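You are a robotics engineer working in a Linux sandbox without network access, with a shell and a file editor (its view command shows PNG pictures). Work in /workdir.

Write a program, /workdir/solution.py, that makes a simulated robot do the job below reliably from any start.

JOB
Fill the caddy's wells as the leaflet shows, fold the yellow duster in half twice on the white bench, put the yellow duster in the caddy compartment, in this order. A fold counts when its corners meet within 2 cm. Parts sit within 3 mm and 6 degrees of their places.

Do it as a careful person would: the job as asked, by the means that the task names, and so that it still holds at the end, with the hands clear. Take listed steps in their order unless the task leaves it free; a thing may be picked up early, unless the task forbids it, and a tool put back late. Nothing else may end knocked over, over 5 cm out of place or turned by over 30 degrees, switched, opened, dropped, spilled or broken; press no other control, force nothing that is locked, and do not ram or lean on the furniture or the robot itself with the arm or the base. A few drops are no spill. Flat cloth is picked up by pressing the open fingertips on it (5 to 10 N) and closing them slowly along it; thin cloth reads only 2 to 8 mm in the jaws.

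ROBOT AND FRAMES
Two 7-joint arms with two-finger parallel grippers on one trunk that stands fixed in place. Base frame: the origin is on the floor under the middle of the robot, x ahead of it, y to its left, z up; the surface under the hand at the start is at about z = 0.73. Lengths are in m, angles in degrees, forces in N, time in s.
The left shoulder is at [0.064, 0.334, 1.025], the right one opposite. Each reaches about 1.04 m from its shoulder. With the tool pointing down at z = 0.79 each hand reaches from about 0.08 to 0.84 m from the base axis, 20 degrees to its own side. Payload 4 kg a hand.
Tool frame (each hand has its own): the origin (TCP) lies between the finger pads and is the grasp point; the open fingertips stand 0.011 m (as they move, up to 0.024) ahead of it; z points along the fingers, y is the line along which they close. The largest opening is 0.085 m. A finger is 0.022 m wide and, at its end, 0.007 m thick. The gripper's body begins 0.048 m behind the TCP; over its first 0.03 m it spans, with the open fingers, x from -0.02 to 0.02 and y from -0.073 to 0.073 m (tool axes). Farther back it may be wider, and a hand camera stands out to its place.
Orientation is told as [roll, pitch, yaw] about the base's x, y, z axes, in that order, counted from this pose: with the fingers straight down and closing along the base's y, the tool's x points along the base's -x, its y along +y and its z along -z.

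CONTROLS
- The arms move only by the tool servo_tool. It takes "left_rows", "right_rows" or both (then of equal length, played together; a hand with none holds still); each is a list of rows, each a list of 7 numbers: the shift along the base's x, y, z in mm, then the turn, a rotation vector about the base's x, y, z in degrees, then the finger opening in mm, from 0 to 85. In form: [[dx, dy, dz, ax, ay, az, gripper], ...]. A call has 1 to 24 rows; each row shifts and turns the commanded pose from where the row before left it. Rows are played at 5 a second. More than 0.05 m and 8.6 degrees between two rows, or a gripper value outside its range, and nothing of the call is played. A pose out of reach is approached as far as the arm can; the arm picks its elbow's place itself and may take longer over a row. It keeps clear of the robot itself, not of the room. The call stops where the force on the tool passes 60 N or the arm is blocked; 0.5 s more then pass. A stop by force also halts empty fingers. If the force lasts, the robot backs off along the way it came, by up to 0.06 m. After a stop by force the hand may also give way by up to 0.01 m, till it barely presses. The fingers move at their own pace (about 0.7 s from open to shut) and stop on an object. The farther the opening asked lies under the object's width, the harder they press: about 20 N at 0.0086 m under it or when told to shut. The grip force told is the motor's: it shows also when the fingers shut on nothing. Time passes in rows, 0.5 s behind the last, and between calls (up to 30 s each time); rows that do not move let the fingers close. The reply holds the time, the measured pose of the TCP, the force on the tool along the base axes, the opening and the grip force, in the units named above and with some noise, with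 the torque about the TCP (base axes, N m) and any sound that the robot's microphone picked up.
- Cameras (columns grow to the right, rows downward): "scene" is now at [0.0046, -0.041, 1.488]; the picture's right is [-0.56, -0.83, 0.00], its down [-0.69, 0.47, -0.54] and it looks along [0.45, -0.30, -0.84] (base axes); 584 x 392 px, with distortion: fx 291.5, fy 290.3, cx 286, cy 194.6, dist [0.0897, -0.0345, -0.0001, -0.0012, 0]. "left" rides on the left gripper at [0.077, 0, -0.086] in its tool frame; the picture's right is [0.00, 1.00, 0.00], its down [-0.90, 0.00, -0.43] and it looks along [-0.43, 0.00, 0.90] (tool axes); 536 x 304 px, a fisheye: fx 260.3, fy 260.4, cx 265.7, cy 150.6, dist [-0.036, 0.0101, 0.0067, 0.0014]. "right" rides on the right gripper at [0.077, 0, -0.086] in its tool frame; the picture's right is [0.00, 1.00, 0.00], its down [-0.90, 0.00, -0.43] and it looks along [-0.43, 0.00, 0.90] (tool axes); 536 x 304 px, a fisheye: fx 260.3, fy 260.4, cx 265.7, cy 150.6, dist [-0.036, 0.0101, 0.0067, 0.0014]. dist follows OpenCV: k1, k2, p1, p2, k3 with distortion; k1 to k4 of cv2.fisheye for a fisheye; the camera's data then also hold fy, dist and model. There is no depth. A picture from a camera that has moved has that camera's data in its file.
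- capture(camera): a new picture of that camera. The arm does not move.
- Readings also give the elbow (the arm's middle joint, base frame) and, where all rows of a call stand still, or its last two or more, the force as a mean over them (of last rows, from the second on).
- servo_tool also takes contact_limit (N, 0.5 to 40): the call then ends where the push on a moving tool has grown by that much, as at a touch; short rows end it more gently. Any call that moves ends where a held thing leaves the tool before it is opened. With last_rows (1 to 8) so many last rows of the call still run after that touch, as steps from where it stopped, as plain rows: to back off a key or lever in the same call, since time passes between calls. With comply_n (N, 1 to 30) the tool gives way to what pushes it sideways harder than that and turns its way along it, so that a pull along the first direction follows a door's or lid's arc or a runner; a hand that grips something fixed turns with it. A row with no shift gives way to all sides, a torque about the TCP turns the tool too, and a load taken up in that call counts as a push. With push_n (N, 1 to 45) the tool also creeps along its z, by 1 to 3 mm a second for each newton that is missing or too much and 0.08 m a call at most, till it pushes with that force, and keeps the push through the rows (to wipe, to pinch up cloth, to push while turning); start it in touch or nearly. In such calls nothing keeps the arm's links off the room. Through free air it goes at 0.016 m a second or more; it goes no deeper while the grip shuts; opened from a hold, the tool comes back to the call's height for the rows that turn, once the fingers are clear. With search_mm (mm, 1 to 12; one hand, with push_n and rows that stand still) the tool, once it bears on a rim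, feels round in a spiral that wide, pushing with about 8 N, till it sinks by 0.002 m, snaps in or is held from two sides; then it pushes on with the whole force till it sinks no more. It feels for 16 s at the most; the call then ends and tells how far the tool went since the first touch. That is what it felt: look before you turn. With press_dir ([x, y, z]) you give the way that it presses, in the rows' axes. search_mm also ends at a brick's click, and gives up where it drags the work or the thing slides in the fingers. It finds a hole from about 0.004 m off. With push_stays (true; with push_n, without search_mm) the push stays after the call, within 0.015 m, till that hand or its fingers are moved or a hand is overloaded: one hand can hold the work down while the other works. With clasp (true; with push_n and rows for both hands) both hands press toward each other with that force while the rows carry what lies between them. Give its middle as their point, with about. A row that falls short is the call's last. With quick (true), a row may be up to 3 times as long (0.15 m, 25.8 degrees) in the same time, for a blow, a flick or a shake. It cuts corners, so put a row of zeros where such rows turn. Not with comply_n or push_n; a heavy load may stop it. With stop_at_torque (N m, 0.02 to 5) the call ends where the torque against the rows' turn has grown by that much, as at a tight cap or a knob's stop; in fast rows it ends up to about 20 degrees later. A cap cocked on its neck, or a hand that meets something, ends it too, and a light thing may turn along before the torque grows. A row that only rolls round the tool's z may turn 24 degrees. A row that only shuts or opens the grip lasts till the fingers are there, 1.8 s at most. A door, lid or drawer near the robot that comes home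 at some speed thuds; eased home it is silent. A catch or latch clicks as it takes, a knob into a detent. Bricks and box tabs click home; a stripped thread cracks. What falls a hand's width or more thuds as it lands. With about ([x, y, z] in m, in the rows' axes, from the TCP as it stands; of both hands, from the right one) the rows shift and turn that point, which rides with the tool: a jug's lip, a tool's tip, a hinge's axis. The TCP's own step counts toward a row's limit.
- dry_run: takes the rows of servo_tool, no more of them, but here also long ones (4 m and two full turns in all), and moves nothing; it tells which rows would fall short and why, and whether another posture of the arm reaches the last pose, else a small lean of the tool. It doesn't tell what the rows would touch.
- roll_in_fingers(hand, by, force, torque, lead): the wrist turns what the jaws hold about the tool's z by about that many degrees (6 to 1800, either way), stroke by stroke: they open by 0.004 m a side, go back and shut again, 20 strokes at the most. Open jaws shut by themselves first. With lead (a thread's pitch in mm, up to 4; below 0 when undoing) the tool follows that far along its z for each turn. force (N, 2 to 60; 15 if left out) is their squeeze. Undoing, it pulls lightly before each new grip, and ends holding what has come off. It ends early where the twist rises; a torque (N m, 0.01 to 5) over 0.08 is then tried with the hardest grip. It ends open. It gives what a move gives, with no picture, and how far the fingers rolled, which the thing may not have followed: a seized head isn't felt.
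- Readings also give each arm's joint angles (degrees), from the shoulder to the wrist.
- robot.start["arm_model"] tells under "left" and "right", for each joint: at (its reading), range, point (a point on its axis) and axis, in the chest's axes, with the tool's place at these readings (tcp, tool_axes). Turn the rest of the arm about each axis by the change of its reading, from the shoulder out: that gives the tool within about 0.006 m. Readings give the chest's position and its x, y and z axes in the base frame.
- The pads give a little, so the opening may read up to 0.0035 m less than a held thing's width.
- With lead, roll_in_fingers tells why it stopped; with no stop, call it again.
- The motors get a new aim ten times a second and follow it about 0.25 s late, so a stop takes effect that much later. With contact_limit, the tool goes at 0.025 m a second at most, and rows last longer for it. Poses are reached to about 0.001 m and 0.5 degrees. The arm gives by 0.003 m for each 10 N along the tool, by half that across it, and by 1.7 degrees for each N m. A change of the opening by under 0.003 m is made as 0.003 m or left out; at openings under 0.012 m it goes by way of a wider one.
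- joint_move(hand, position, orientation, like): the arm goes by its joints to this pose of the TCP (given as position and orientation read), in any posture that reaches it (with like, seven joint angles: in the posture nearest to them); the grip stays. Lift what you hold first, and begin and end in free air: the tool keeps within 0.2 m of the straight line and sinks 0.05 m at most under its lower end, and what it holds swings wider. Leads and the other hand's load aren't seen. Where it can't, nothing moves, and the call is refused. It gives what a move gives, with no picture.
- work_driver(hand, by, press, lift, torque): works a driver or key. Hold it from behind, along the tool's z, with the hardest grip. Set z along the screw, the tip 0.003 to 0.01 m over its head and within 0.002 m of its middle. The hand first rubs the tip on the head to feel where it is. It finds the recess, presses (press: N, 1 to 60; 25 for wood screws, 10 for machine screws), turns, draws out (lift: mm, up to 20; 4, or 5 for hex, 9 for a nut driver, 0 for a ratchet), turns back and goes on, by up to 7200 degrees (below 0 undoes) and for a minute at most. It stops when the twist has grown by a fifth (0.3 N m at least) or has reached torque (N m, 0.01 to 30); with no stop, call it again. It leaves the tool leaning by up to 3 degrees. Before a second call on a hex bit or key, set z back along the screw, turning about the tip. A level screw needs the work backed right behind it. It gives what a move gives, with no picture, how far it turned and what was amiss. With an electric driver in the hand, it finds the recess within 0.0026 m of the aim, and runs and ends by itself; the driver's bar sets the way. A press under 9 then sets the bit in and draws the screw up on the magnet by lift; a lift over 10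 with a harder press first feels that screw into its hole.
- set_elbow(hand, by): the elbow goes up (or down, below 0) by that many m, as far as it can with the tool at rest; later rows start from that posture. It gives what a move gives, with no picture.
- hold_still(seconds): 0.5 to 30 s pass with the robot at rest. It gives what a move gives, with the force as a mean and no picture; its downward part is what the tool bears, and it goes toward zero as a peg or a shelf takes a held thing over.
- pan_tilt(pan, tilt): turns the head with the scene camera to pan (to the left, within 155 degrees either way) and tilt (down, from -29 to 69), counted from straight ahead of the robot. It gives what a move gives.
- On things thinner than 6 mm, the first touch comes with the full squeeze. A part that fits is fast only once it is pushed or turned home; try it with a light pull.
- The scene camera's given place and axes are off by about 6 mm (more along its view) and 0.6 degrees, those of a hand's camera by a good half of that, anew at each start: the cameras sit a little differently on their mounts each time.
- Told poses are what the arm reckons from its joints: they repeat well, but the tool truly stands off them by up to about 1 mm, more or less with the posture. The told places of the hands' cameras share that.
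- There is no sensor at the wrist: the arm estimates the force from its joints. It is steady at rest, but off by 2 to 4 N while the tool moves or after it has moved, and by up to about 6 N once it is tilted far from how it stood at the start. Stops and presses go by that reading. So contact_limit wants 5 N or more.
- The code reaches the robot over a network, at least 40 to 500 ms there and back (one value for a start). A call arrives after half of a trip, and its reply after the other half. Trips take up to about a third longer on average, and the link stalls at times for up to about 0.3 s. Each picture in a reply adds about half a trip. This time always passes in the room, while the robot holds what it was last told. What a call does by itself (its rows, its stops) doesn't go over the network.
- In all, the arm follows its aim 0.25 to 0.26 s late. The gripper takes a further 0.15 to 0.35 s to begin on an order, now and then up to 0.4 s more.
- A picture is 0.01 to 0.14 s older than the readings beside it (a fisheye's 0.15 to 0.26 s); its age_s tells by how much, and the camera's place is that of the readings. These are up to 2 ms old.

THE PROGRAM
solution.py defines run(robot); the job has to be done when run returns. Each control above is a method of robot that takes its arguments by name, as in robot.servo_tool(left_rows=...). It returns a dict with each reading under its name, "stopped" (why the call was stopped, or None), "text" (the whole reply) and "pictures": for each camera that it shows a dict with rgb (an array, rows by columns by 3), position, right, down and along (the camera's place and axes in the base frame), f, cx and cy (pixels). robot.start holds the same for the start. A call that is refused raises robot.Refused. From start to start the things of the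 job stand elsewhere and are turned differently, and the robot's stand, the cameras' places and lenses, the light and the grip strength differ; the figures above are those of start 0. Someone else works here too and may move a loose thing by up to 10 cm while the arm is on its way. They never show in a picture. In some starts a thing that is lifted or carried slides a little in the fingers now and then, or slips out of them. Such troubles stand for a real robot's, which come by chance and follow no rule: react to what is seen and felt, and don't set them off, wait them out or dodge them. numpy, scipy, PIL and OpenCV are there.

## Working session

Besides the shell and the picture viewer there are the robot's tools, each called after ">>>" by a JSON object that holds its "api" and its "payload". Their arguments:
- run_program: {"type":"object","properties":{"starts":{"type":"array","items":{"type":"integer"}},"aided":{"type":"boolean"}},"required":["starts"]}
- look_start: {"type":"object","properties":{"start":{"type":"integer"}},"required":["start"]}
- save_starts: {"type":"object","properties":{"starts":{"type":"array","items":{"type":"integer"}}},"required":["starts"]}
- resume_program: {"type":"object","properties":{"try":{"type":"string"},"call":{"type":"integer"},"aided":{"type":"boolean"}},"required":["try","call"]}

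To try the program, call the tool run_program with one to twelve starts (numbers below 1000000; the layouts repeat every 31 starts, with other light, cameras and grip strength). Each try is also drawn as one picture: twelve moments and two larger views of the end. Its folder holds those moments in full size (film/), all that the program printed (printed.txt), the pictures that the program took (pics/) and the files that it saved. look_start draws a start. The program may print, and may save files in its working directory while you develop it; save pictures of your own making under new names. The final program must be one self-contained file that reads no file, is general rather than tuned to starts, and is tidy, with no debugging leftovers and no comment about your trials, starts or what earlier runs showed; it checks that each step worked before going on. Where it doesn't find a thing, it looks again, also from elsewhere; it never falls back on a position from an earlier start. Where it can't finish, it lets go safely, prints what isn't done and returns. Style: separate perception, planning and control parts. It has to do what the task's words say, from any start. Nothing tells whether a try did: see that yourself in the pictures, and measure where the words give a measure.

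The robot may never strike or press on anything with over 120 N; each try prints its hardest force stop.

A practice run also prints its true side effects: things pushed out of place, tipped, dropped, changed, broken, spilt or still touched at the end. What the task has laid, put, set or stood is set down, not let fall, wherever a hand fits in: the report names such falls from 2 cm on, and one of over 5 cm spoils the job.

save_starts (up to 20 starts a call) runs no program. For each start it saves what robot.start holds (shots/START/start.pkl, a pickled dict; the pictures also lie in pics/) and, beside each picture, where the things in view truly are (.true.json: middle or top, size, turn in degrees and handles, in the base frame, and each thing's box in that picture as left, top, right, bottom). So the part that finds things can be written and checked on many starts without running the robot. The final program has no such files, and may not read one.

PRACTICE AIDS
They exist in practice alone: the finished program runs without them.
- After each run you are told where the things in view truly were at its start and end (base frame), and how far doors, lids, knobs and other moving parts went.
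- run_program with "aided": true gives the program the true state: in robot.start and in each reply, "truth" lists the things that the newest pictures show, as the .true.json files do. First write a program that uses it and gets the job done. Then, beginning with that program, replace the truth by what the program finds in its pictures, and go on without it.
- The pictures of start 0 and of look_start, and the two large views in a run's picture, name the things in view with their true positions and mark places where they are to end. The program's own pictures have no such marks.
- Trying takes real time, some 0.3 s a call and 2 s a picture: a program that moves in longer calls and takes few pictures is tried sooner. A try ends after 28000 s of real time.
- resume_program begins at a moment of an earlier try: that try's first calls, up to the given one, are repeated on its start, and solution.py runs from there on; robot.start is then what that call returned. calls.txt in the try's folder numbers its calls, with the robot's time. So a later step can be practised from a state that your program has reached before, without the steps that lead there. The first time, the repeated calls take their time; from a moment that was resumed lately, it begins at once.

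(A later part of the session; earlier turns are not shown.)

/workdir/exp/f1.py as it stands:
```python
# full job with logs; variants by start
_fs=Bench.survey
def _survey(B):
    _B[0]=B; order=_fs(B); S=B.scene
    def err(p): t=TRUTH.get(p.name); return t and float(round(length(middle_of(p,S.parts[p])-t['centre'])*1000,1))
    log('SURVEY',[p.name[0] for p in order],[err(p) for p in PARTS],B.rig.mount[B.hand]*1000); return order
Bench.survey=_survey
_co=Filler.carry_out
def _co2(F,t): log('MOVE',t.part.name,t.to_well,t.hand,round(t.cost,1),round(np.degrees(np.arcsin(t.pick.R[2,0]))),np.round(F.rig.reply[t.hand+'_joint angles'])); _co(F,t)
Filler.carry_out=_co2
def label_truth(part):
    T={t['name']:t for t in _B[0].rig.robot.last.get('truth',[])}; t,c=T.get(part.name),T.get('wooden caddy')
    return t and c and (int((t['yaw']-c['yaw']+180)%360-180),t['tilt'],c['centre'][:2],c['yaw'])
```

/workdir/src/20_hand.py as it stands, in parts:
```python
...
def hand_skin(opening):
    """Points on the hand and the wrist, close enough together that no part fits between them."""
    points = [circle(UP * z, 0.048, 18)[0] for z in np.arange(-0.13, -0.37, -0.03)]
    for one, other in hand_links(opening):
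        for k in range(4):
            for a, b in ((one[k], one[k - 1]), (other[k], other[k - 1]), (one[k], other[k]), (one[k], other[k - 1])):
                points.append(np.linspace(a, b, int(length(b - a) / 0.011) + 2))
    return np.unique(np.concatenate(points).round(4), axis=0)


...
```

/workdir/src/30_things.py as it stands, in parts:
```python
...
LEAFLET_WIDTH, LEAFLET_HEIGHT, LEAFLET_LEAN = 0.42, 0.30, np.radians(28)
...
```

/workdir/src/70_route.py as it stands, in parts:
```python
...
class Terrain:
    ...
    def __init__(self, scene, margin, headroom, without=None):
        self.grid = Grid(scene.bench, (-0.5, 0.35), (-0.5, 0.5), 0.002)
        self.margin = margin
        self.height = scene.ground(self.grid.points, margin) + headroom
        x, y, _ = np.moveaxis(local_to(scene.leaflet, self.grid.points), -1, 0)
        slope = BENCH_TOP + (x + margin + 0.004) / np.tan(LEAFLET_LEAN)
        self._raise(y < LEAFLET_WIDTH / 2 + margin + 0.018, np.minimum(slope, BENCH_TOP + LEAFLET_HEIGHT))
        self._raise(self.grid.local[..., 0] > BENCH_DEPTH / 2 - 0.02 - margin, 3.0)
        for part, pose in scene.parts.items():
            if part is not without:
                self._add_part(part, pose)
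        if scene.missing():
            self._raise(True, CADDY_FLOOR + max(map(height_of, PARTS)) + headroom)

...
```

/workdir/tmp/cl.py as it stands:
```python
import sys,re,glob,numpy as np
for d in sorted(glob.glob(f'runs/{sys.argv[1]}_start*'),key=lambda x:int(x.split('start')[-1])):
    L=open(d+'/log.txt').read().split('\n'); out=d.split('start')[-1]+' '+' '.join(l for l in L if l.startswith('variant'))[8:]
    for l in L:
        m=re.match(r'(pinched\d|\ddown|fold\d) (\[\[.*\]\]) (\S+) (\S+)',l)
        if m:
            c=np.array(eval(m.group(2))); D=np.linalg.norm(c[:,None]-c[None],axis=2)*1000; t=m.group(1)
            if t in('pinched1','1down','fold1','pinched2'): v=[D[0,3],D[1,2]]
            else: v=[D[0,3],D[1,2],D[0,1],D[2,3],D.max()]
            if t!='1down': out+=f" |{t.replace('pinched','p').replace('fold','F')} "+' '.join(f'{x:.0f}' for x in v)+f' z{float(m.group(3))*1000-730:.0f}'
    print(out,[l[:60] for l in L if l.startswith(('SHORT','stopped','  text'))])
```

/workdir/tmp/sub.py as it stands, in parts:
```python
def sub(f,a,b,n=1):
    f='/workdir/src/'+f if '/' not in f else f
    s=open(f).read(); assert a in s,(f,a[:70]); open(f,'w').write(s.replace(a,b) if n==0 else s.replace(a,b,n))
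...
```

```bash
cd /workdir; cat src/00_head.py src/30_things.py src/50_scene.py; cat tmp/plan_after.txt
```

```text
"""Fill the caddy's wells as the leaflet shows, fold the duster twice and stow it."""

import copy
import functools
import itertools
from collections import namedtuple

import cv2
import numpy as np
from scipy import ndimage, optimize
from scipy.spatial.transform import Rotation
# --------------------------------------------------------------------------------------
# The things of the job. Each has a frame with x toward its back, y to its left and z up.
# Colours are told as shares of the bench's white.
# --------------------------------------------------------------------------------------

BENCH_TOP = 0.73
BENCH_DEPTH, BENCH_WIDTH = 0.60, 0.73
BOARD_TOP = BENCH_TOP + 0.009
BOARD = ((-0.165, 0.165), (-0.13, 0.13))

CADDY_TOP = BOARD_TOP + 0.026
CADDY_FLOOR = CADDY_TOP - 0.020
CADDY_SIDE = 0.24
CADDY_TOP_FACE = ((-0.12, 0.12), (-0.12, 0.12))
COMPARTMENT = ((-0.1121, 0.0606), (-0.1123, 0.1123))
Well = namedtuple("Well", "centre radius")
WELLS = [Well(np.array([0.0921, y, 0.0]), radius) for y, radius in
         ((0.090, 0.0208), (0.038, 0.0158), (-0.010, 0.0158), (-0.054, 0.0138), (-0.096, 0.0118))]
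WELL_DEPTH = 0.018
WOOD = (0.80, 0.62, 0.44)

LEAFLET_WIDTH, LEAFLET_HEIGHT, LEAFLET_LEAN = 0.42, 0.30, np.radians(28)
PLAN_SIDE, PLAN_CENTRE = 0.093, (-0.152, 0.067)
PLAN_BROWN = (0.60, 0.44, 0.29)

DUSTER_SIDE = 0.25
YELLOW = (0.88, 0.72, 0.23)

WHITE, CHARCOAL, STEEL, PURPLE = (0.9, 0.9, 0.9), (0.24, 0.24, 0.25), (0.62, 0.62, 0.6), (0.5, 0.33, 0.52)
ORANGE, BLUE, GREEN = (0.86, 0.45, 0.15), (0.22, 0.35, 0.62), (0.15, 0.29, 0.2)
RED, BRISTLE, SHADED_WHITE = (0.5, 0.15, 0.15), (0.4, 0.32, 0.26), (0.7, 0.68, 0.65)

# A part is round. Its frame stands on the middle of its foot, with the label toward -x.
# profile: (radius, height) from the foot up; bands: (up to this height, colour); label: (from, to, colour, degrees round);
# waist: the height at which it is best taken when it lies.
Part = namedtuple("Part", "name profile bands label waist")
BOTTLE = ((0.0137, 0.0), (0.015, 0.001), (0.015, 0.0526), (0.0137, 0.0558), (0.0086, 0.0621), (0.0084, 0.0753))
POT = ((0.0185, 0.0), (0.02, 0.001), (0.02, 0.0314), (0.0207, 0.0317), (0.0207, 0.0416), (0.0191, 0.0436))
TUBE = ((0.013, 0.0), (0.0133, 0.068))
BRUSH = ((0.0105, 0.0), (0.011, 0.040), (0.0102, 0.047), (0.0136, 0.0643), (0.011, 0.0692))
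PARTS = (
    Part("green wax pot", POT, ((0.032, GREEN), (1.0, CHARCOAL)), (0.010, 0.0256, WHITE, 144), 0.034),
    Part("orange polish bottle", BOTTLE, ((1.0, ORANGE),), (0.022, 0.040, WHITE, 145), 0.034),
    Part("blue polish bottle", BOTTLE, ((1.0, BLUE),), (0.022, 0.040, WHITE, 145), 0.034),
    Part("white swab tube", TUBE, ((0.067, SHADED_WHITE), (1.0, WHITE)), (0.0425, 0.045, PURPLE, 138), 0.038),
    Part("red buffing brush", BRUSH, ((0.039, RED), (0.047, STEEL), (1.0, BRISTLE)), None, 0.029),
)


def height_of(part):
    return part.profile[-1][1]


def radius_of(part, height=None):
    """The part's radius at a height, or else its largest."""
    radii, heights = np.transpose(part.profile)
    return radii.max() if height is None else np.interp(height, heights, radii, left=0.0, right=0.0)


def stub_of(part, depth=WELL_DEPTH):
    """What shows of a part that stands this deep in a well."""
    return part._replace(profile=((radius_of(part, depth), depth), *(ring for ring in part.profile if ring[1] > depth)))


def middle_of(part, pose):
    return place(pose, UP * height_of(part) / 2)


def is_white(part):
    return part.bands[-1][1] == WHITE


def colour_of(part, height):
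    return next(colour for top, colour in part.bands if height <= top)


@functools.lru_cache(maxsize=None)
def part_skin(part, spacing=0.0025):
    heights = np.linspace(part.profile[0][1], height_of(part), int(height_of(part) / spacing) + 1)
    rings = [(z, radius_of(part, z)) for z in heights]
    rings += [(z, r) for z in heights[[0, -1]] for r in np.arange(0, radius_of(part, z), spacing)]
    return np.concatenate([circle(UP * z, r, int(2 * np.pi * r / spacing) + 1)[0] for z, r in rings])


class Scene:
    """Where the things were last seen. `filled` lists the parts that stand in the wells, in the wells' order."""

    def __init__(self, bench, caddy, leaflet):
        self.bench, self.caddy, self.leaflet = bench, caddy, leaflet
        self.board = None
        self.parts, self.filled = {}, []

    def missing(self):
        return [part for part in PARTS if part not in self.parts]

    def empty_wells(self):
        return range(len(self.filled), len(WELLS))

    def seat(self, index):
        """The pose of a part that stands in this well."""
        return Pose(level(place(self.caddy, WELLS[index].centre), CADDY_TOP - WELL_DEPTH), self.caddy.R)

    def next_seat(self):
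        return self.seat(len(self.filled))

    def move_caddy(self, caddy):
        self.caddy = caddy
        self.parts.update({part: self.seat(index) for index, part in enumerate(self.filled)})

    def bodies(self, without=()):
        """Points on what shows of each part."""
        return [place(pose, part_skin(stub_of(part) if part in self.filled else part, 0.008))
                for part, pose in self.parts.items() if part not in without]

    def ground(self, points, margin=0.0):
        """The height of the bench, the board or the caddy at these points, or within a margin of them."""
        height = np.where(True if self.board is None else within(self.board, BOARD, points, margin), BOARD_TOP, BENCH_TOP)
        height = np.where(within(self.caddy, CADDY_TOP_FACE, points, margin), CADDY_TOP, height)
        return np.where(within(self.caddy, COMPARTMENT, points, -margin), CADDY_FLOOR, height)
# --------------------------------------------------------------------------------------
# Perception: bench, leaflet and caddy
# --------------------------------------------------------------------------------------

ROBOT = upright(0.0, 0.0, 0.0, 0.0)


def bench_rim():
    """The bench's left, near and right edges."""
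    a, b, c, d = rectangle((-BENCH_DEPTH / 2, BENCH_DEPTH / 2 - 0.08), (-BENCH_WIDTH / 2, BENCH_WIDTH / 2))
    return joined([segment(c, d, 50), segment(d, a, 70), segment(a, b, 50)])


def refine_bench(views, bench, reaches=(5, 3, 2)):
    def model(v):
        return [placed_outline(view, upright(v[0], v[1], BENCH_TOP, v[2]), bench_rim(), (-1, -1, -1)) for view in views]

    x, y, yaw = fit_outlines(model, [*bench.p[:2], heading(bench.R[:, 0])], (0.01, 0.01, 0.03), reaches).values
    return upright(x, y, BENCH_TOP, yaw)


def find_bench(views):
    grid = Grid(ROBOT, (-0.2, 1.4), (-1.1, 1.1), 0.008)
    whiteness = grid.paint(views, [np.clip(view.colour.min(axis=2), 0.4, 0.9) for view in views], BENCH_TOP, 0.5)
    marks = contrast_marks(bench_rim(), 0.016)
    score, middle, yaw = grid.best({yaw: grid.match(whiteness, *marks, yaw) for yaw in np.radians(np.arange(-90, 91, 2))})
    return refine_bench(views, upright(*middle[:2], BENCH_TOP, yaw)) if score > 0.12 else None


def caddy_outlines(view, caddy, empty):
    """The caddy's top edges, with the rims of the wells that are empty."""
    hollows = [circle(WELLS[k].centre, WELLS[k].radius, 40) for k in empty] + [polygon(rectangle(*COMPARTMENT), 15)]
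    return [placed_outline(view, caddy, joined(hollows), WOOD), placed_outline(view, caddy, polygon(rectangle(*CADDY_TOP_FACE), 20))]


def refine_caddy(views, caddy, empty, reaches=(6, 3, 2, 2)):
    def model(v):
        return [line for view in views for line in caddy_outlines(view, upright(v[0], v[1], CADDY_TOP, v[2]), empty)]

    fit = fit_outlines(model, [*caddy.p[:2], heading(caddy.R[:, 0])], (0.005, 0.005, 0.03), reaches)
    return upright(*fit.values[:2], CADDY_TOP, fit.values[2]), fit


def calibrate(views, caddy, empty):
    """The caddy's pose and the camera's place on its mount, from views with the hand turned different ways."""
    def model(v):
        return [line for view in views for line in caddy_outlines(view.mounted(v[4:]), upright(*v[:4]), empty)]

    fit = fit_outlines(model, [*caddy.p[:2], CADDY_TOP, heading(caddy.R[:, 0])] + [0.0] * 6,
                       [0.004, 0.004, 0.0004, 0.02] + [0.003] * 3 + [0.006] * 3, (24, 18, 13, 9, 6, 4, 3, 2, 2))
    return upright(*fit.values[:2], CADDY_TOP, fit.values[3]), fit


def find_caddy(views, bench, before=None):
    """The wooden square on the bench, turned so that its dark wells lie at its back, or much as it was before."""
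    grid = Grid(bench, (-0.45, 0.35), (-0.5, 0.5), 0.004)
    wood = grid.paint(views, [likeness(view.colour, WOOD) for view in views], CADDY_TOP)
    squares = [polygon(rectangle((-half, half), (-half, half)), 30)[0] for half in (0.03, 0.07, 0.113, 0.13, 0.15)]
    weights = np.repeat([0.25, 0.25, 0.5, -0.5, -0.25], 120) / 120
    score, middle, yaw = grid.best({yaw: grid.match(wood, np.concatenate(squares), weights, yaw)
                                    for yaw in np.radians(np.arange(0, 90, 3))})
    if score < 0.25:
        return None
    yaws = yaw + np.arange(4) * np.pi / 2
    if before is not None:
        return upright(*middle[:2], CADDY_TOP, max(yaws, key=lambda yaw: along(yaw) @ before.R[:, 0]))
    grid = Grid(upright(*middle, yaw), (-0.14, 0.14), (-0.14, 0.14), 0.002)
    darkness = -grid.paint(views, [np.clip(view.colour[..., 0], 0.45, 0.85) for view in views], CADDY_TOP, 0.7)
    marks = contrast_marks(joined(circle(well.centre, well.radius - 0.002, 24) for well in WELLS), 0.006)
    near = length(grid.local) < 0.015
    _, middle, yaw = grid.best({yaw: grid.match(darkness, *marks, yaw) * near for yaw in yaws})
    return upright(*middle[:2], CADDY_TOP, yaw)


def caddy_box(caddy):
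    return place(caddy, joined(polygon(rectangle(*CADDY_TOP_FACE, z), 8) for z in (0.0, BOARD_TOP - CADDY_TOP))[0])


def find_board(views, bench, caddy):
    """The bluish board that the caddy stands on."""
    views = [view.without([caddy_box(caddy)]) for view in views]
    grid = Grid(Pose(caddy.p, bench.R), (-0.36, 0.36), (-0.33, 0.33), 0.004)
    blueness = [np.clip((view.colour[..., 2] / (view.colour[..., 0] + 0.02) - 1.07) / 0.05, -1, 1) for view in views]
    layer = grid.paint(views, blueness, BOARD_TOP)
    marks = lattice(*(np.arange(low + 0.002, high, 0.004) for low, high in BOARD), 0.0).reshape(-1, 3)
    _, middle, yaw = grid.best({yaw: grid.match(layer, marks, np.ones(len(marks)), yaw) - 1e6 * (length(grid.local) > 0.16)
                                for yaw in heading(bench.R[:, 0]) + np.radians(np.arange(-16, 17, 2))})

    def model(v):
        return [placed_outline(view, upright(v[0], v[1], BOARD_TOP, v[2]), polygon(rectangle(*BOARD), 40), WHITE) for view in views]

    x, y, yaw = fit_outlines(model, [*middle[:2], yaw], (0.004, 0.004, 0.02), (6, 4, 3)).values
    return upright(x, y, BOARD_TOP, yaw)


def on_leaflet(left, up):
    """Points of the leaflet's face in its frame, whose origin is the middle of its foot."""
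    left, up = np.broadcast_arrays(left, up)
    return np.stack([up * np.sin(LEAFLET_LEAN), left, up * np.cos(LEAFLET_LEAN)], axis=-1)


def plan_rim():
    corners = rectangle((-0.5, 0.5), (-0.5, 0.5)) * PLAN_SIDE
    return polygon(on_leaflet(PLAN_CENTRE[0] + corners[:, 1], PLAN_CENTRE[1] + corners[:, 0]), 12)


def refine_leaflet(views, leaflet):
    def model(v):
        return [placed_outline(view, upright(v[0], v[1], BENCH_TOP, v[2]), plan_rim(), WHITE) for view in views]

    x, y, yaw = fit_outlines(model, [*leaflet.p[:2], heading(leaflet.R[:, 0])], (0.01, 0.01, 0.01), (8, 5, 3, 2)).values
    return upright(x, y, BENCH_TOP, yaw)


def find_leaflet(views, bench):
    """The leaflet, by the brown square on it that shows the filled caddy from above."""
    spots = place(bench, lattice(np.arange(-0.02, 0.2, 0.006), np.arange(-0.15, 0.2, 0.006), 0.0))
    ring = polygon(rectangle((-1, 1), (-1, 1)), 5)[0] * PLAN_SIDE / 2
    total = np.zeros(spots.shape[:2])
    for view in views:
        brown = likeness(view.colour, PLAN_BROWN, 0.15)
        for scale, weight in ((0.4, 0.5), (0.85, 0.5), (1.2, -1.0)):
            marks = on_leaflet(PLAN_CENTRE[0] + scale * ring[:, 1], PLAN_CENTRE[1] + scale * ring[:, 0]) @ bench.R.T
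            values, shown = view.sample(brown, spots[:, :, None] + marks)
            total += weight * (values * shown).mean(axis=2)
    if total.max() < 0.3:
        return None
    return refine_leaflet(views, Pose(spots[np.unravel_index(np.argmax(total), total.shape)], bench.R))


def read_plan(views, leaflet):
    """The parts in the order of the wells, from their tops in the leaflet's view from above; None if unclear."""
    spots = np.array([circle(well.centre, well.radius / 3, 8)[0] for well in WELLS]) * PLAN_SIDE / CADDY_SIDE
    points = place(leaflet, on_leaflet(PLAN_CENTRE[0] + spots[..., 1], PLAN_CENTRE[1] + spots[..., 0]))
    seen = [view.sample(view.colour, points) for view in sorted(views, key=lambda view: length(view.camera.p - points[2, 0]))]
    seen = [np.median(colours, axis=1) for colours, shown in seen if shown.all()][:3]
    if not seen:
        return None
    tops = tint([colour_of(part, height_of(part)) for part in PARTS])
    unlike = length((tint(np.mean(seen, axis=0))[:, None] - tops) * [0.3, 1.0, 1.0])
    misfit = np.array([[radius_of(part, 0.01) > well.radius for part in PARTS] for well in WELLS])
    wells, order = optimize.linear_sum_assignment(unlike + 10 * misfit)
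    return [PARTS[k] for k in order] if unlike[wells, order].max() < 0.6 else None
0 gWr 0.0 t0/0 | oWr 0.7 t0/0 | bWr 0.0 t0/0 | wWr 0.2 t0/0 | rWr 0.1 t0/0 4.6
1 gWr 1.0 t-20/-20 | oWl 1.8 t0/0 | bWl 0.0 t0/0 | wWl 0.0 t0/0 | rWl 0.3 t-6/-6 4.3
2 gWl 0.0 t0/0 | oWl 0.3 t0/0 | bWl 0.0 t0/0 | wWl 0.3 t0/0 | rWl 0.0 t0/0 4.7
3 gWl 0.8 t-12/-12 | oWl 0.3 t0/0 | bWl 0.0 t0/0 | wWl 0.0 t0/0 | rWl 0.3 t-6/-6 3.9
4 gWl 0.0 t0/0 | oWl 1.5 t-20/-20 | bWl 0.5 t-12/-12 | wWl 0.0 t0/0 | rWl 0.4 t0/0 4.6
5 gWl 0.0 t0/0 | oWl 0.1 t0/0 | bWl 0.0 t0/0 | wWl 0.0 t0/0 | rWl 0.2 t0/0 4.8
6 gWl 0.0 t0/0 | bCl 15.3 t0/0 | oCl 11.2 t0/91 | oCl 8.4 t-30/60 | oWl 0.0 t0/0 | bWl 0.0 t0/0 | wWl 0.1 t0/0 | rWl 1.1 t-20/-20 9.3
7 gWl 1.0 t-12/-12 | oWl 0.3 t0/0 | bWl 0.1 t0/0 | wWl 0.0 t0/0 | rWl 0.7 t0/0 4.7
8 gWl 0.0 t0/0 | oWl 0.0 t0/0 | bWl 0.0 t0/0 | wWl 0.1 t0/0 | rWl 0.0 t0/0 4.7
9 gWr 0.2 t0/0 | oWr 0.4 t0/0 | bWr 0.2 t0/0 | wWr 0.0 t0/0 | rWr 0.0 t0/0 4.7
10 gWl 0.1 t0/0 | oWl 0.6 t-6/-6 | bWl 0.3 t-6/-6 | wWl 1.1 t-12/-12 | rWl 1.1 t-12/-12 4.3
11 gWl 0.0 t0/0 | oWl 0.0 t0/0 | bWl 0.1 t0/0 | wWl 0.8 t-6/-6 | rWl 0.7 t6/6 4.5
12 gWr 0.1 t0/0 | oWr 0.1 t0/0 | bWr 0.0 t0/0 | wWr 0.0 t0/0 | rWr 0.7 t0/0 4.6
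13 gWl 0.0 t0/0 | oWl 1.1 t-12/-12 | bWl 0.0 t0/0 | wWl 0.1 t0/0 | rCl 5.5 t-20/-20 | rWl 0.3 t0/0 5.6
14 gWl 0.0 t0/0 | oWl 0.6 t6/6 | bWl 0.0 t0/0 | wWl 0.8 t0/0 | rWl 0.2 t-6/-6 4.6
15 gWl 0.1 t0/0 | oWl 0.1 t0/0 | bWl 0.1 t0/0 | wWr 1.8 t0/0 | rWr 0.0 t0/0 4.7
16 gWl 0.0 t0/0 | oWl 0.6 t6/6 | bWl 0.0 t0/0 | wCl 12.0 t20/108 | wCl 8.3 t-30/60 | wWl 0.1 t0/0 | rWl 0.0 t0/0 7.8
17 gWr 0.2 t0/0 | oWr 0.4 t0/0 | bWr 0.0 t0/0 | wWr 0.0 t0/0 | rWr 0.0 t0/0 4.1
18 gWl 0.0 t0/0 | oWl 0.0 t0/0 | bWl 0.9 t-6/-6 | wWl 0.2 t0/0 | rWl 0.0 t0/0 4.1
19 gWl 0.1 t0/0 | oWl 0.3 t0/0 | bWl 0.1 t0/0 | wWl 0.2 t-6/-6 | rWl 0.8 t-20/-20 4.0
20 gWl 0.1 t0/0 | oWl 0.1 t0/0 | wCr 18.3 t12/12 | bCr 11.8 t10/101 | bCr 7.8 t60/-30 | bWr 0.4 t0/0 | wWr 0.0 t0/0 | rWr 0.0 t0/0 12.1
21 gWl 0.0 t0/0 | oWl 0.0 t0/0 | bWl 0.0 t0/0 | wWl 0.0 t0/0 | rWl 0.0 t0/0 4.3
22 gWl 0.0 t0/0 | oWl 0.0 t0/0 | bWl 0.0 t0/0 | wWl 0.2 t0/0 | rWl 0.0 t0/0 4.3
23 gWl 0.0 t0/0 | oWl 0.3 t-6/-6 | bWl 0.0 t0/0 | wWl 1.1 t-12/-12 | rWl 0.0 t0/0 4.3
24 gWl 0.4 t0/0 | oWl 0.6 t0/0 | bWl 0.0 t0/0 | wWl 0.2 t0/0 | rWl 0.0 t0/0 4.3
25 gWr 0.1 t0/0 | oWr 3.6 t-12/-12 | bWr 0.0 t0/0 | wWr 0.1 t0/0 | rWr 0.1 t0/0 6.7
26 gWl 0.0 t0/0 | wCl 15.5 t0/0 | oCl 11.5 t10/101 | oCl 8.2 t-30/60 | oWl 0.0 t0/0 | bWl 0.0 t0/0 | wWl 0.0 t0/0 | rWl 0.4 t-6/-6 10.2
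27 gWl 0.5 t8/0 | oWl 0.0 t0/0 | bWl 0.7 t0/0 | wWl 1.2 t12/12 | rWr 1.8 t0/0 4.8
28 gWl 0.0 t0/0 | oWl 0.2 t0/0 | bWl 0.0 t0/0 | wWl 0.2 t0/0 | rWl 0.0 t0/0 4.5
29 gWl 0.0 t0/0 | oWl 0.0 t0/0 | bWl 0.0 t0/0 | wWl 0.0 t0/0 | rWl 0.0 t0/0 4.8
30 gWr 0.0 t0/0 | oWr 0.4 t0/0 | bWr 1.3 t-12/-12 | wWr 0.0 t0/0 | rWr 0.0 t0/0 4.8
```

```bash
cd /workdir; cat tmp/dev.py; cat tmp/sub.py; cat > tmp/e.py <<'E'
from sub import *
sub('src/70_route.py','y < LEAFLET_WIDTH / 2 + margin + 0.018','y < LEAFLET_WIDTH / 2 + 2 * margin + 0.004')
sub('src/20_hand.py','np.arange(-0.13, -0.37, -0.03)','np.arange(-0.07, -0.37, -0.03)')
E
PYTHONPATH=tmp python3 tmp/e.py; ./build.sh exp/dbg.py exp/cl.py exp/f1.py exp/g1.py; python3 tmp/plan.py 4 13 16 23 25 1 10 20 26 6
```

```text
import sys,glob,json,pickle,os
sys.path.insert(0,'/workdir/tmp')
from mont import mont
import tab
for _f in sorted(glob.glob('/workdir/src/*.py')): exec(compile(open(_f).read(),_f,'exec'))
np.set_printoptions(precision=4,suppress=True,linewidth=200)
CAM_IN_TOOL=Pose(np.array([0.077,0,-0.086]),np.array([[0,1,0],[-0.9028,0,-0.43],[-0.43,0,0.9028]]).T)
def loadv(png,opening=0.085,mount=(0,)*6):
    p=json.load(open(png[:-4]+'.json')); p['rgb']=cv2.imread(png)[...,::-1].copy()
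    v=View(p)
    if 'scene' in png: return v
    return View(p,compose(v.told,inverse(CAM_IN_TOOL)),opening,mount)
def show(v,S=2,mask=False):
    im=np.clip(v.colour[...,::-1]*220,0,255).astype(np.uint8)
    if mask: im[...,2]=np.where(v.valid>0,im[...,2],160)
    return cv2.resize(im,None,fx=S,fy=S,interpolation=cv2.INTER_CUBIC)
def dots(im,px,S=2,c=(0,255,0),r=1):
    for p in np.reshape(px,(-1,2)):
        if np.all(abs(p)<5000): cv2.circle(im,tuple(np.round(((p+0.5)*S-0.5)*16).astype(int)),int(r*16),c,-1,cv2.LINE_AA,4)
    return im
def start_views(s):
    d=pickle.load(open(f'/workdir/shots/{s}/start.pkl','rb')); V={'scene':View(d['pictures']['scene'])}
    for h in HANDS:
        V[h]=View(d['pictures'][h],Pose(np.array(d[h+'_position']),Rotation.from_euler('xyz',d[h+'_orientation'],degrees=True).as_matrix()@np.diag([-1.,1,-1])),0.085)
    return V
def tframe(t,z=None):
    p=t.get('centre',t.get('top')); return upright(p[0],p[1],p[2] if z is None else z,np.radians(t['yaw']+90))
def pview(f,mount=None):
    d=pickle.load(open(f,'rb')); m=mount if mount is not None else d['mount']
    v=View(d['pic']) if d['tool'] is None else View(d['pic'],Pose(*d['tool']),d['opening'],m)
    v.tag=os.path.basename(f)[2:-4]; v.truth={t['name']:t for t in d['truth'] or []}; v.by=d['by']; v.time=d['time']; return v
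def run_views(d,mount=None): return [pview(f,mount) for f in sorted(glob.glob(f'/workdir/runs/{d}/v_*.pkl'))]
def starts_of(n): return sorted(int(x.split('start')[1]) for x in glob.glob(f'/workdir/runs/{n}_start*'))
def crop(v,p,r=45,S=4,pts=None,tag=None):
    c=v.project(np.array(p)[None])[0]; im=show(v,S)
    for k,q in enumerate(pts or []):
        if len(q): dots(im,v.project(q),S,[(0,255,0),(0,0,255),(255,0,0),(0,255,255)][k%4],0.8)
    x,y=((c+0.5)*S).astype(int); B=r*S+2000; im=cv2.copyMakeBorder(im,B,B,B,B,0); im=im[y+B-r*S:y+B+r*S,x+B-r*S:x+B+r*S].copy(); cv2.putText(im,tag or v.tag,(5,15),0,0.5,(0,0,255),1); return im
def sheet(ims,n=5,f='/workdir/tmp/a.png'):
    cv2.imwrite(f,np.vstack([np.hstack(ims[i:i+n]+[0*ims[0]]*(n-len(ims[i:i+n]))) for i in range(0,len(ims),n)]))
log=lambda *a:0
def sub(f,a,b,n=1):
    f='/workdir/src/'+f if '/' not in f else f
    s=open(f).read(); assert a in s,(f,a[:70]); open(f,'w').write(s.replace(a,b) if n==0 else s.replace(a,b,n))
def between(f,a,b,new):
    f='/workdir/src/'+f if '/' not in f else f
    s=open(f).read(); i=s.index(a); j=len(s) if b is None else s.index(b,i); open(f,'w').write(s[:i]+new+s[j:])
2840 solution.py
4 gWl 0.0 t0/0 | oWl 3.9 t-20/-20 | bWl 0.5 t-12/-12 | wWl 0.0 t0/0 | rWl 0.4 t0/0 4.8
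13 gWl 0.0 t0/0 | oWl 1.1 t-12/-12 | bWl 0.0 t0/0 | wWl 0.2 t0/0 | rCl 7.9 t-20/-20 | rWl 0.3 t0/0 4.7
16 gWl 0.0 t0/0 | oWl 0.6 t6/6 | bWl 0.0 t0/0 | wCl 12.4 t30/118 | wCl 8.3 t-30/60 | wWl 0.1 t0/0 | rWl 0.0 t0/0 8.2
23 gWl 0.0 t0/0 | oWl 0.3 t-6/-6 | bWl 0.0 t0/0 | wWl 2.1 t-20/-20 | rWl 0.0 t0/0 4.4
25 gWr 0.1 t0/0 | oWr 3.6 t-12/-12 | bWr 0.0 t0/0 | wWr 0.7 t6/6 | rWr 0.0 t0/0 6.2
1 gWr 1.0 t-20/-20 | oWl 1.8 t0/0 | bWl 0.0 t0/0 | wWl 0.0 t0/0 | rWl 0.3 t-6/-6 4.0
10 gWl 0.1 t0/0 | oWl 0.6 t-6/-6 | bWl 0.3 t-6/-6 | wWl 1.1 t-12/-12 | rWl 1.1 t-12/-12 3.6
20 gWl 0.1 t0/0 | oWl 0.1 t0/0 | wCr 18.3 t12/12 | bCr 11.8 t10/101 | bCr 7.9 t-40/50 | bWr 0.0 t0/0 | wWr 0.0 t0/0 | rWr 0.0 t0/0 13.7
26 gWl 0.0 t0/0 | wCl 15.5 t0/0 | oCl 11.5 t10/101 | oCl 8.2 t-30/60 | oWl 0.0 t0/0 | bWl 0.0 t0/0 | wWl 0.0 t0/0 | rWl 0.4 t-6/-6 11.0
6 gWl 0.0 t0/0 | bCl 15.3 t0/0 | oCl 11.2 t0/91 | oCl 8.4 t-30/60 | oWl 0.0 t0/0 | bWl 0.0 t0/0 | wWl 0.1 t0/0 | rWl 1.7 t-12/-12 8.5
```

```bash
cd /workdir; (python3 tmp/plan.py > tmp/plan_new.txt &) ; cat exp/dbg.py exp/f1.py exp/g1.py exp/cl.py | head -200; grep -h -E "DOWN|FELT" runs/04[3-6]_*/log.txt | cut -c1-150 | grep -B1 FELT | head -80
```

```text
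import os as _os, pickle as _pk, time as _time, traceback as _tb
START=int(_os.getcwd().split('start')[-1].split('_')[0]) if 'start' in _os.getcwd() else 0
_LOG=open('log.txt','w'); _RIG=[None]; TRUTH={}
def log(*a):
    with np.printoptions(precision=4,suppress=True,linewidth=220): print('%6.1f'%(_RIG[0].reply['time'] if _RIG[0] else 0),*a,file=_LOG,flush=True)
class _Spy:
    def __init__(s,r): s._r=r; s.n=0; s.last=r.start; s._t(r.start)
    def _t(s,o): TRUTH.update({t['name']:t for t in o.get('truth',[])})
    def __getattr__(s,k):
        f=getattr(s._r,k)
        if k in('start','Refused'): return f
        def call(**a):
            s.n+=1; o=f(**a); s.last=o; s._t(o)
            if o.get('stopped'): log('STOP',s.n,k,o['stopped'][:110])
            if k=='dry_run' and any('would fall short' in x for x in o): log('DRY',s.n,o['text'][:260].replace('\n',' '))
            if 'sound' in o['text'].lower() or 'thud' in o['text'].lower(): log('SOUND',s.n,[l for l in o['text'].split('\n') if 'sound' in l.lower() or 'thud' in l.lower()])
            return o
        return call
_init=Rig.__init__
def _init2(s,r): _init(s,r); _RIG[0]=s
Rig.__init__=_init2
_view=Rig.view_of
def _view2(s,camera,picture):
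    v=_view(s,camera,picture); v.tag='%03d_%s'%(s.robot.n,camera)
    import inspect
    _pk.dump(dict(pic={k:x for k,x in picture.items()},tool=None if v.tool is None else tuple(v.tool),opening=v.opening,mount=s.mount.get(camera),truth=s.robot.last.get('truth'),time=s.reply['time'],
                  by=[f.function for f in inspect.stack()[1:6]]),open('v_'+v.tag+'.pkl','wb'))
    return v
Rig.view_of=_view2
_play=Rig.play
def _play2(s,tracks,**o):
    r=_play(s,tracks,**o)
    if r and 'fell short' in r: log('SHORT',s.robot.n,[(h,s.pose[h].p,tracks[h][-1][0].p,np.round(s.reply[h+'_joint angles'])) for h in tracks],s.reply['text'][:200].replace('\n',' '))
    return r
Rig.play=_play2
_run=globals().get('run')
def run(robot):
    try: (globals().get('run2') or _run)(_Spy(robot))
    except Exception: log('EXC',_tb.format_exc()[-700:].replace('\n',' | '))
    log('END cpu',round(_time.process_time()))
_sb=Setback.__init__
def _sb2(s,*a): _sb(s,*a); log('SETBACK',*a)
Setback.__init__=_sb2
# full job with logs; variants by start
_fs=Bench.survey
def _survey(B):
    _B[0]=B; order=_fs(B); S=B.scene
    def err(p): t=TRUTH.get(p.name); return t and float(round(length(middle_of(p,S.parts[p])-t['centre'])*1000,1))
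    log('SURVEY',[p.name[0] for p in order],[err(p) for p in PARTS],B.rig.mount[B.hand]*1000); return order
Bench.survey=_survey
_co=Filler.carry_out
def _co2(F,t): log('MOVE',t.part.name,t.to_well,t.hand,round(t.cost,1),round(np.degrees(np.arcsin(t.pick.R[2,0]))),np.round(F.rig.reply[t.hand+'_joint angles'])); _co(F,t)
Filler.carry_out=_co2
def label_truth(part):
    T={t['name']:t for t in _B[0].rig.robot.last.get('truth',[])}; t,c=T.get(part.name),T.get('wooden caddy')
    return t and c and (int((t['yaw']-c['yaw']+180)%360-180),t['tilt'],c['centre'][:2],c['yaw'])
_nt=next_transfers; _ST={}
def next_transfers(scene,part,hands):
    pose=scene.parts[part]; C=Clearance(scene,part); force=START>=500 and (is_lying(pose) or part is PARTS[(0,4)[START%2]])
    if force and not is_lying(pose) and _ST.get(part,0)==0 and length(pose.p-place(scene.caddy,[-.025,0,0]))>0.04:
        spot=level(place(scene.caddy,[-.025,0,0]),CADDY_FLOOR); out=[]
        def target(hold):
            t=hold_tilt(hold)
            for a in HEADINGS[::2]:
                R=tool_frame(along(a),t-np.sign(t)*90); yield 0,Pose(spot+UP*radius_of(part)-R@middle_of(part,hold),R)
        for g in list(picks(scene,part,pose))[-2:]:
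            for h in HANDS:
                hold=hold_of(g[0],pose); c,pick=min(((C.cost(h,t,hold,FINGER_PLAY)+hands.cost(h,t),t) for t in g),key=lambda o:o[0]); e,put=best_put(C,target,h,hold,wrist_roll(h,pick))
                if np.isfinite(c+e): out.append(Transfer(c+e,part,False,h,pick,put))
        if out: log('FORCE LAY'); return sorted(out,key=lambda t:t.cost)
    if force and is_lying(pose) and _ST.get(part,0)==0:
        out=transfers(C,list(end_picks(scene,part,pose)),False,hands)
        if out: log('FORCE ENDS'); return sorted(out,key=lambda t:t.cost)
    return _nt(scene,part,hands)
_sd=Filler.set_down
def _sd2(F,put):
    if by_ends(F.hold): _ST[F.part]=1; log('ENDS width',F.rig.width(F.hand),F.span)
    _sd(F,put)
Filler.set_down=_sd2
def run2(robot):
    B=Bench(robot); B.find_scene(); F=Filler(B); F.face_label=lambda p:True; F.fill_all(); F.check_all(); print('Filled')
_B=[None]
def MM(p):
    b=_B[0].scene.bench; return ' '.join('(%d %d)'%tuple(np.round(x[:2]*1000)) for x in local_to(b,np.reshape(p,(-1,3))))
def rel(tag,pinches=None):
    B=_B[0]; d={t['name']:t for t in B.rig.robot.last.get('truth',[])}.get('yellow duster') if 'pictures' in B.rig.robot.last and B.rig.robot.last['pictures'] else None
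    if not d:
        o=B.rig.robot.capture(camera='right'); B.rig.view_of('right',o['pictures']['right']); d={t['name']:t for t in o.get('truth',[])}.get('yellow duster')
    if not d: log('REL',tag,'not seen'); return
    c0=np.array(d['own_corners']); c=local_to(B.scene.bench,c0)*1000; D=np.linalg.norm(c[:,None]-c[None],axis=2); x=''
    if pinches: x=[int(round(abs((c0[k]-pinches[h].anchor)@pinches[h].across)*1000)) for h in HANDS for k in sorted(sorted(range(4),key=lambda k:length(c0[k]-pinches[h].anchor))[:2],key=lambda k:-c[k,0])]
    if tag in('fold1','swung'): x='gap %d'%np.sort(D,axis=1)[:,1].max()
    log('REL',tag,' '.join('(%d %d %d)'%tuple(np.round(v)) for v in c),'max',round(D.max()),'top',round(d['top_z']*1000-730),x)
def truth_bench(robot):
    B=Bench(robot); _B[0]=B; B.find_scene(); S=B.scene; T=TRUTH
    t=T['white bench']; S.bench=upright(*t['top'][:2],BENCH_TOP,np.radians(t['yaw']+90))
    t=T.get('polishing project board'); S.board=upright(*t['centre'][:2],BOARD_TOP,np.radians(t['yaw']+90)) if t else Pose(place(S.bench,[-.095,.18,0]),S.bench.R)
    for p in PARTS:
        t=T.get(p.name); S.parts[p]=upright(*t['centre'][:2],t['centre'][2]-height_of(p)/2,0) if t else upright(*place(S.bench,[0.1,0.33,0]),0)
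    return B
 128.4 DOWN [  0.1665  -0.0615 -16.5917] [-2.3 -0.4  1.2]
 130.6 FELT {} [-0.0567 -0.0481 -2.4917] [-1.7 -1.4  0.9]
 153.9 DOWN [ -0.1642   0.2252 -15.9467] [-0.6 -1.3  1.7]
 156.1 FELT {} [-0.4337 -0.0268  0.5553] [-2.7  1.2  7. ]
 181.4 DOWN [  0.0823  -0.4825 -16.5654] [-1.   0.4  1.1]
 183.6 FELT {} [-0.0707 -0.2697 -0.0659] [-1.4  0.1  2.1]
--
 159.5 DOWN [ -0.043    0.047  -16.3107] [-1.5 -0.5  0.6]
 161.7 FELT {} [-0.3248  0.0223  0.0893] [ 0.5  1.  -0.4]
--
 246.1 DOWN [ -0.9081  -0.9483 -16.5699] [-1.  -1.4 -0.5]
 248.6 FELT {} [-0.727  -1.2227  0.1279] [-0.7 -0.2  7.8]
--
 195.9 DOWN [ -0.5434  -0.2072 -13.8716] [0.9 0.7 0.1]
 198.4 FELT {} [-1.2742 -0.3341 -8.4667] [1.  1.9 0.8]
 240.2 DOWN [ -0.3583   0.2791 -16.5886] [0. 1. 0.]
 242.7 FELT {} [-0.3039  0.3771 -0.1935] [-2.2  1.4  2.8]
 277.6 DOWN [  0.1627  -0.5415 -16.6243] [0.8 0.3 0.2]
 280.1 FELT {} [ 0.4567 -0.5705 -0.0243] [-2.4  2.4  7.4]
--
  84.7 DOWN [  1.187   -0.3736 -16.8916] [-1.5  1.4  1.3]
  87.2 FELT {} [ 0.5674 -0.2468 -8.9916] [-2.   1.1  0.3]
--
 155.8 DOWN [  0.24     0.0605 -15.9615] [-0.3 -0.7  1.6]
 158.3 FELT {} [ -0.1698  -0.0493 -12.2615] [-0.1  0.5  0.1]
 176.9 FELT {'search_mm': 2.5} [ 0.676  -0.6651  0.6451] [-4.1  4.8  5.1]
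--
  83.1 DOWN [ -1.0619   0.3202 -16.643 ] [-1.1  0.7  1. ]
  85.5 FELT {} [-0.6392  0.2832 -0.343 ] [-0.2  0.5 -1. ]
 203.6 DOWN [  0.1527  -0.5727 -16.6103] [-0.4  0.7  0.9]
 206.0 FELT {} [-0.4626 -0.0517 -4.2103] [ 0.  -0.3  0.3]
--
 111.4 DOWN [ -0.1911  -0.6222 -16.6067] [0.4 0.9 0.3]
 113.6 FELT {} [-0.0878 -0.7454 -0.1071] [-2.   2.5  7.7]
--
 271.6 DOWN [ -0.2264  -0.1376 -16.0829] [ 0.6 -0.5  0. ]
 273.8 FELT {} [-0.219   0.2724 -0.0818] [-0.2  0.1  1. ]
--
 304.6 DOWN [ -0.2121   0.2001 -16.8574] [-0.3 -1.2 -0.3]
 307.2 FELT {} [ -0.5183  -0.023  -10.4616] [-1.4  0.6  0.1]
 325.6 FELT {'search_mm': 2.5} [ 0.5555 -1.1017  0.1385] [-3.   0.6  4.7]
--
 279.7 DOWN [  0.3902  -0.2096 -16.7575] [-1.   0.8  0.7]
 282.1 FELT {} [ 0.14   -0.2438 -0.1602] [-2.   1.9  6.6]
--
 412.8 DOWN [  0.4315   0.1618 -16.949 ] [0.4 0.4 1.3]
 415.1 FELT {} [ -0.1526   0.2194 -12.4495] [0.3 0.9 0.4]
 433.1 FELT {'search_mm': 2.5} [ 0.0284 -0.7997  0.0524] [0.2 3.7 6.6]
 515.9 DOWN [  0.081    0.0915 -16.62  ] [0.4 0.  0.3]
 518.2 FELT {} [-0.0929 -0.1135 -0.0215] [-1.6  2.1  8.5]
--
 150.8 DOWN [  0.0314   0.2812 -16.4306] [-0.6 -1.5 -0.6]
 153.1 FELT {} [-0.0648  0.0271  0.0751] [-0.6  0.7  6.6]
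--
 347.8 DOWN [ -0.2622   0.2081 -16.9493] [-0.4 -1.4  0.7]
 350.2 FELT {} [0.2708 0.1313 0.2507] [-3.   0.5  8.9]
--
 290.4 DOWN [  0.032   -0.6839 -15.9012] [0.9 0.8 1.1]
 292.6 FELT {} [-0.0199 -0.4664 -1.8012] [ 0.3 -0.8  3.6]
--
 157.2 DOWN [ -0.4334  -0.5645 -16.1244] [-0.3 -0.1  1.6]
 159.3 FELT {} [ -0.4157  -0.4958 -12.1251] [-1.   1.6  0.2]
 177.9 FELT {'search_mm': 2.5} [-0.6372 -0.1011  0.2733] [-0.8 -3.7  8.9]
--
 202.4 DOWN [  0.1082  -0.4163 -16.2319] [-1.1  1.5  0.9]
 205.1 FELT {} [ -0.1148  -0.3101 -15.7316] [-3.9  3.5  7.8]
 208.6 FELT {'search_mm': 2.5} [-1.2589 -0.5938  1.5105] [-2.3 -0.2  0.7]
--
 202.8 DOWN [ -0.0818  -0.2705 -16.3526] [ 0.   3.1 -1.6]
 205.2 FELT {} [-0.3072 -0.283   0.4475] [-5.1  6.8  9.6]
 241.7 DOWN [  0.4143  -0.3201 -16.5429] [1.3 1.3 1.1]
 244.2 FELT {} [ 0.2611 -0.1915  0.2571] [-1.   4.7  6. ]
--
 115.7 DOWN [-0.068  -0.3095 -7.9296] [-1.6 -0.7 -0.3]
 118.1 FELT {} [ 0.7338 -0.048  -7.8373] [-4.   0.5  8.5]
--
 108.6 DOWN [  0.6517   0.3338 -16.8902] [-1.8  0.4 -0.1]
 110.8 FELT {} [ 0.2719  0.3854 -0.5897] [-2.6  1.6  8. ]
```

```bash
cd /workdir; grep -E -B8 -A8 "FELT \{\} \[ 0.7338" runs/04[3-6]_*/log.txt | cut -c1-220; grep -h -B1 "search_mm" runs/0[34]*/log.txt | grep STOP | cut -c20-200 | sed 's/[0-9.]\+/N/g' | sort | uniq -c; grep -h "FELT" runs/0[34]*/log.txt | grep -c search_mm;  grep -h "FELT {'s" runs/0[34]*/log.txt | cut -c1-100
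```

```text
runs/046_start512/log.txt-  77.0 STOP 57 servo_tool stopped in row 12 (left hand): the force on the tool changed by as much as was asked; the commanded pose now l
runs/046_start512/log.txt-  80.1 DOWN [0.3866 0.581  0.0753] [-1.7 -0.1  0.8]
runs/046_start512/log.txt-  87.0 SEATED green wax pot 0.58 0.1 0.54
runs/046_start512/log.txt-  87.0 MOVE orange polish bottle True left 0.4 -1 [  50.   39.   48.  101.  -34.   56. -118.]
runs/046_start512/log.txt-  94.3 TAKE orange polish bottle 0.34 [ 1.5355 -2.6555  0.2493]
runs/046_start512/log.txt- 111.2 SIGHT 0.44 [-3.3527  0.1203 -0.119 ] 5.4 0.6 0.03
runs/046_start512/log.txt- 113.3 STOP 81 servo_tool stopped in row 9 (left hand): the force on the tool changed by as much as was asked; the commanded pose now li
runs/046_start512/log.txt- 115.7 DOWN [-0.068  -0.3095 -7.9296] [-1.6 -0.7 -0.3]
runs/046_start512/log.txt: 118.1 FELT {} [ 0.7338 -0.048  -7.8373] [-4.   0.5  8.5]
runs/046_start512/log.txt- 125.7 SEATED orange polish bottle 0.31 -4.4 0.58
runs/046_start512/log.txt- 125.7 SETBACK it does not sit in its well
runs/046_start512/log.txt- 211.5 SETBACK not found: orange polish bottle
runs/046_start512/log.txt- 211.5 EXC                                              ~~~~~~~~~~^^ |   File "solution.py", line 2082, in fill_all |     self.fill(part) |     ~~~~~~~~~^^^^^^ |   File "solution.py", line 2109,
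runs/046_start512/log.txt- 211.5 END cpu 40
      3 vo_tool stopped in row N (left hand): it sank and bears again, or is held from two sides; the commanded pose is now th
8
 281.9 FELT {'search_mm': 2.5} [-0.7413 -0.3077 -0.1746] [0.5 0.8 2.1]
 168.6 FELT {'search_mm': 2.5} [-0.0214 -0.9888  0.6521] [-7.1  1.3  9.2]
 187.2 FELT {'search_mm': 2.5} [-0.8635 -0.3811 -0.0908] [0.5 1.2 2.8]
 176.9 FELT {'search_mm': 2.5} [ 0.676  -0.6651  0.6451] [-4.1  4.8  5.1]
 325.6 FELT {'search_mm': 2.5} [ 0.5555 -1.1017  0.1385] [-3.   0.6  4.7]
 433.1 FELT {'search_mm': 2.5} [ 0.0284 -0.7997  0.0524] [0.2 3.7 6.6]
 177.9 FELT {'search_mm': 2.5} [-0.6372 -0.1011  0.2733] [-0.8 -3.7  8.9]
 208.6 FELT {'search_mm': 2.5} [-1.2589 -0.5938  1.5105] [-2.3 -0.2  0.7]
```

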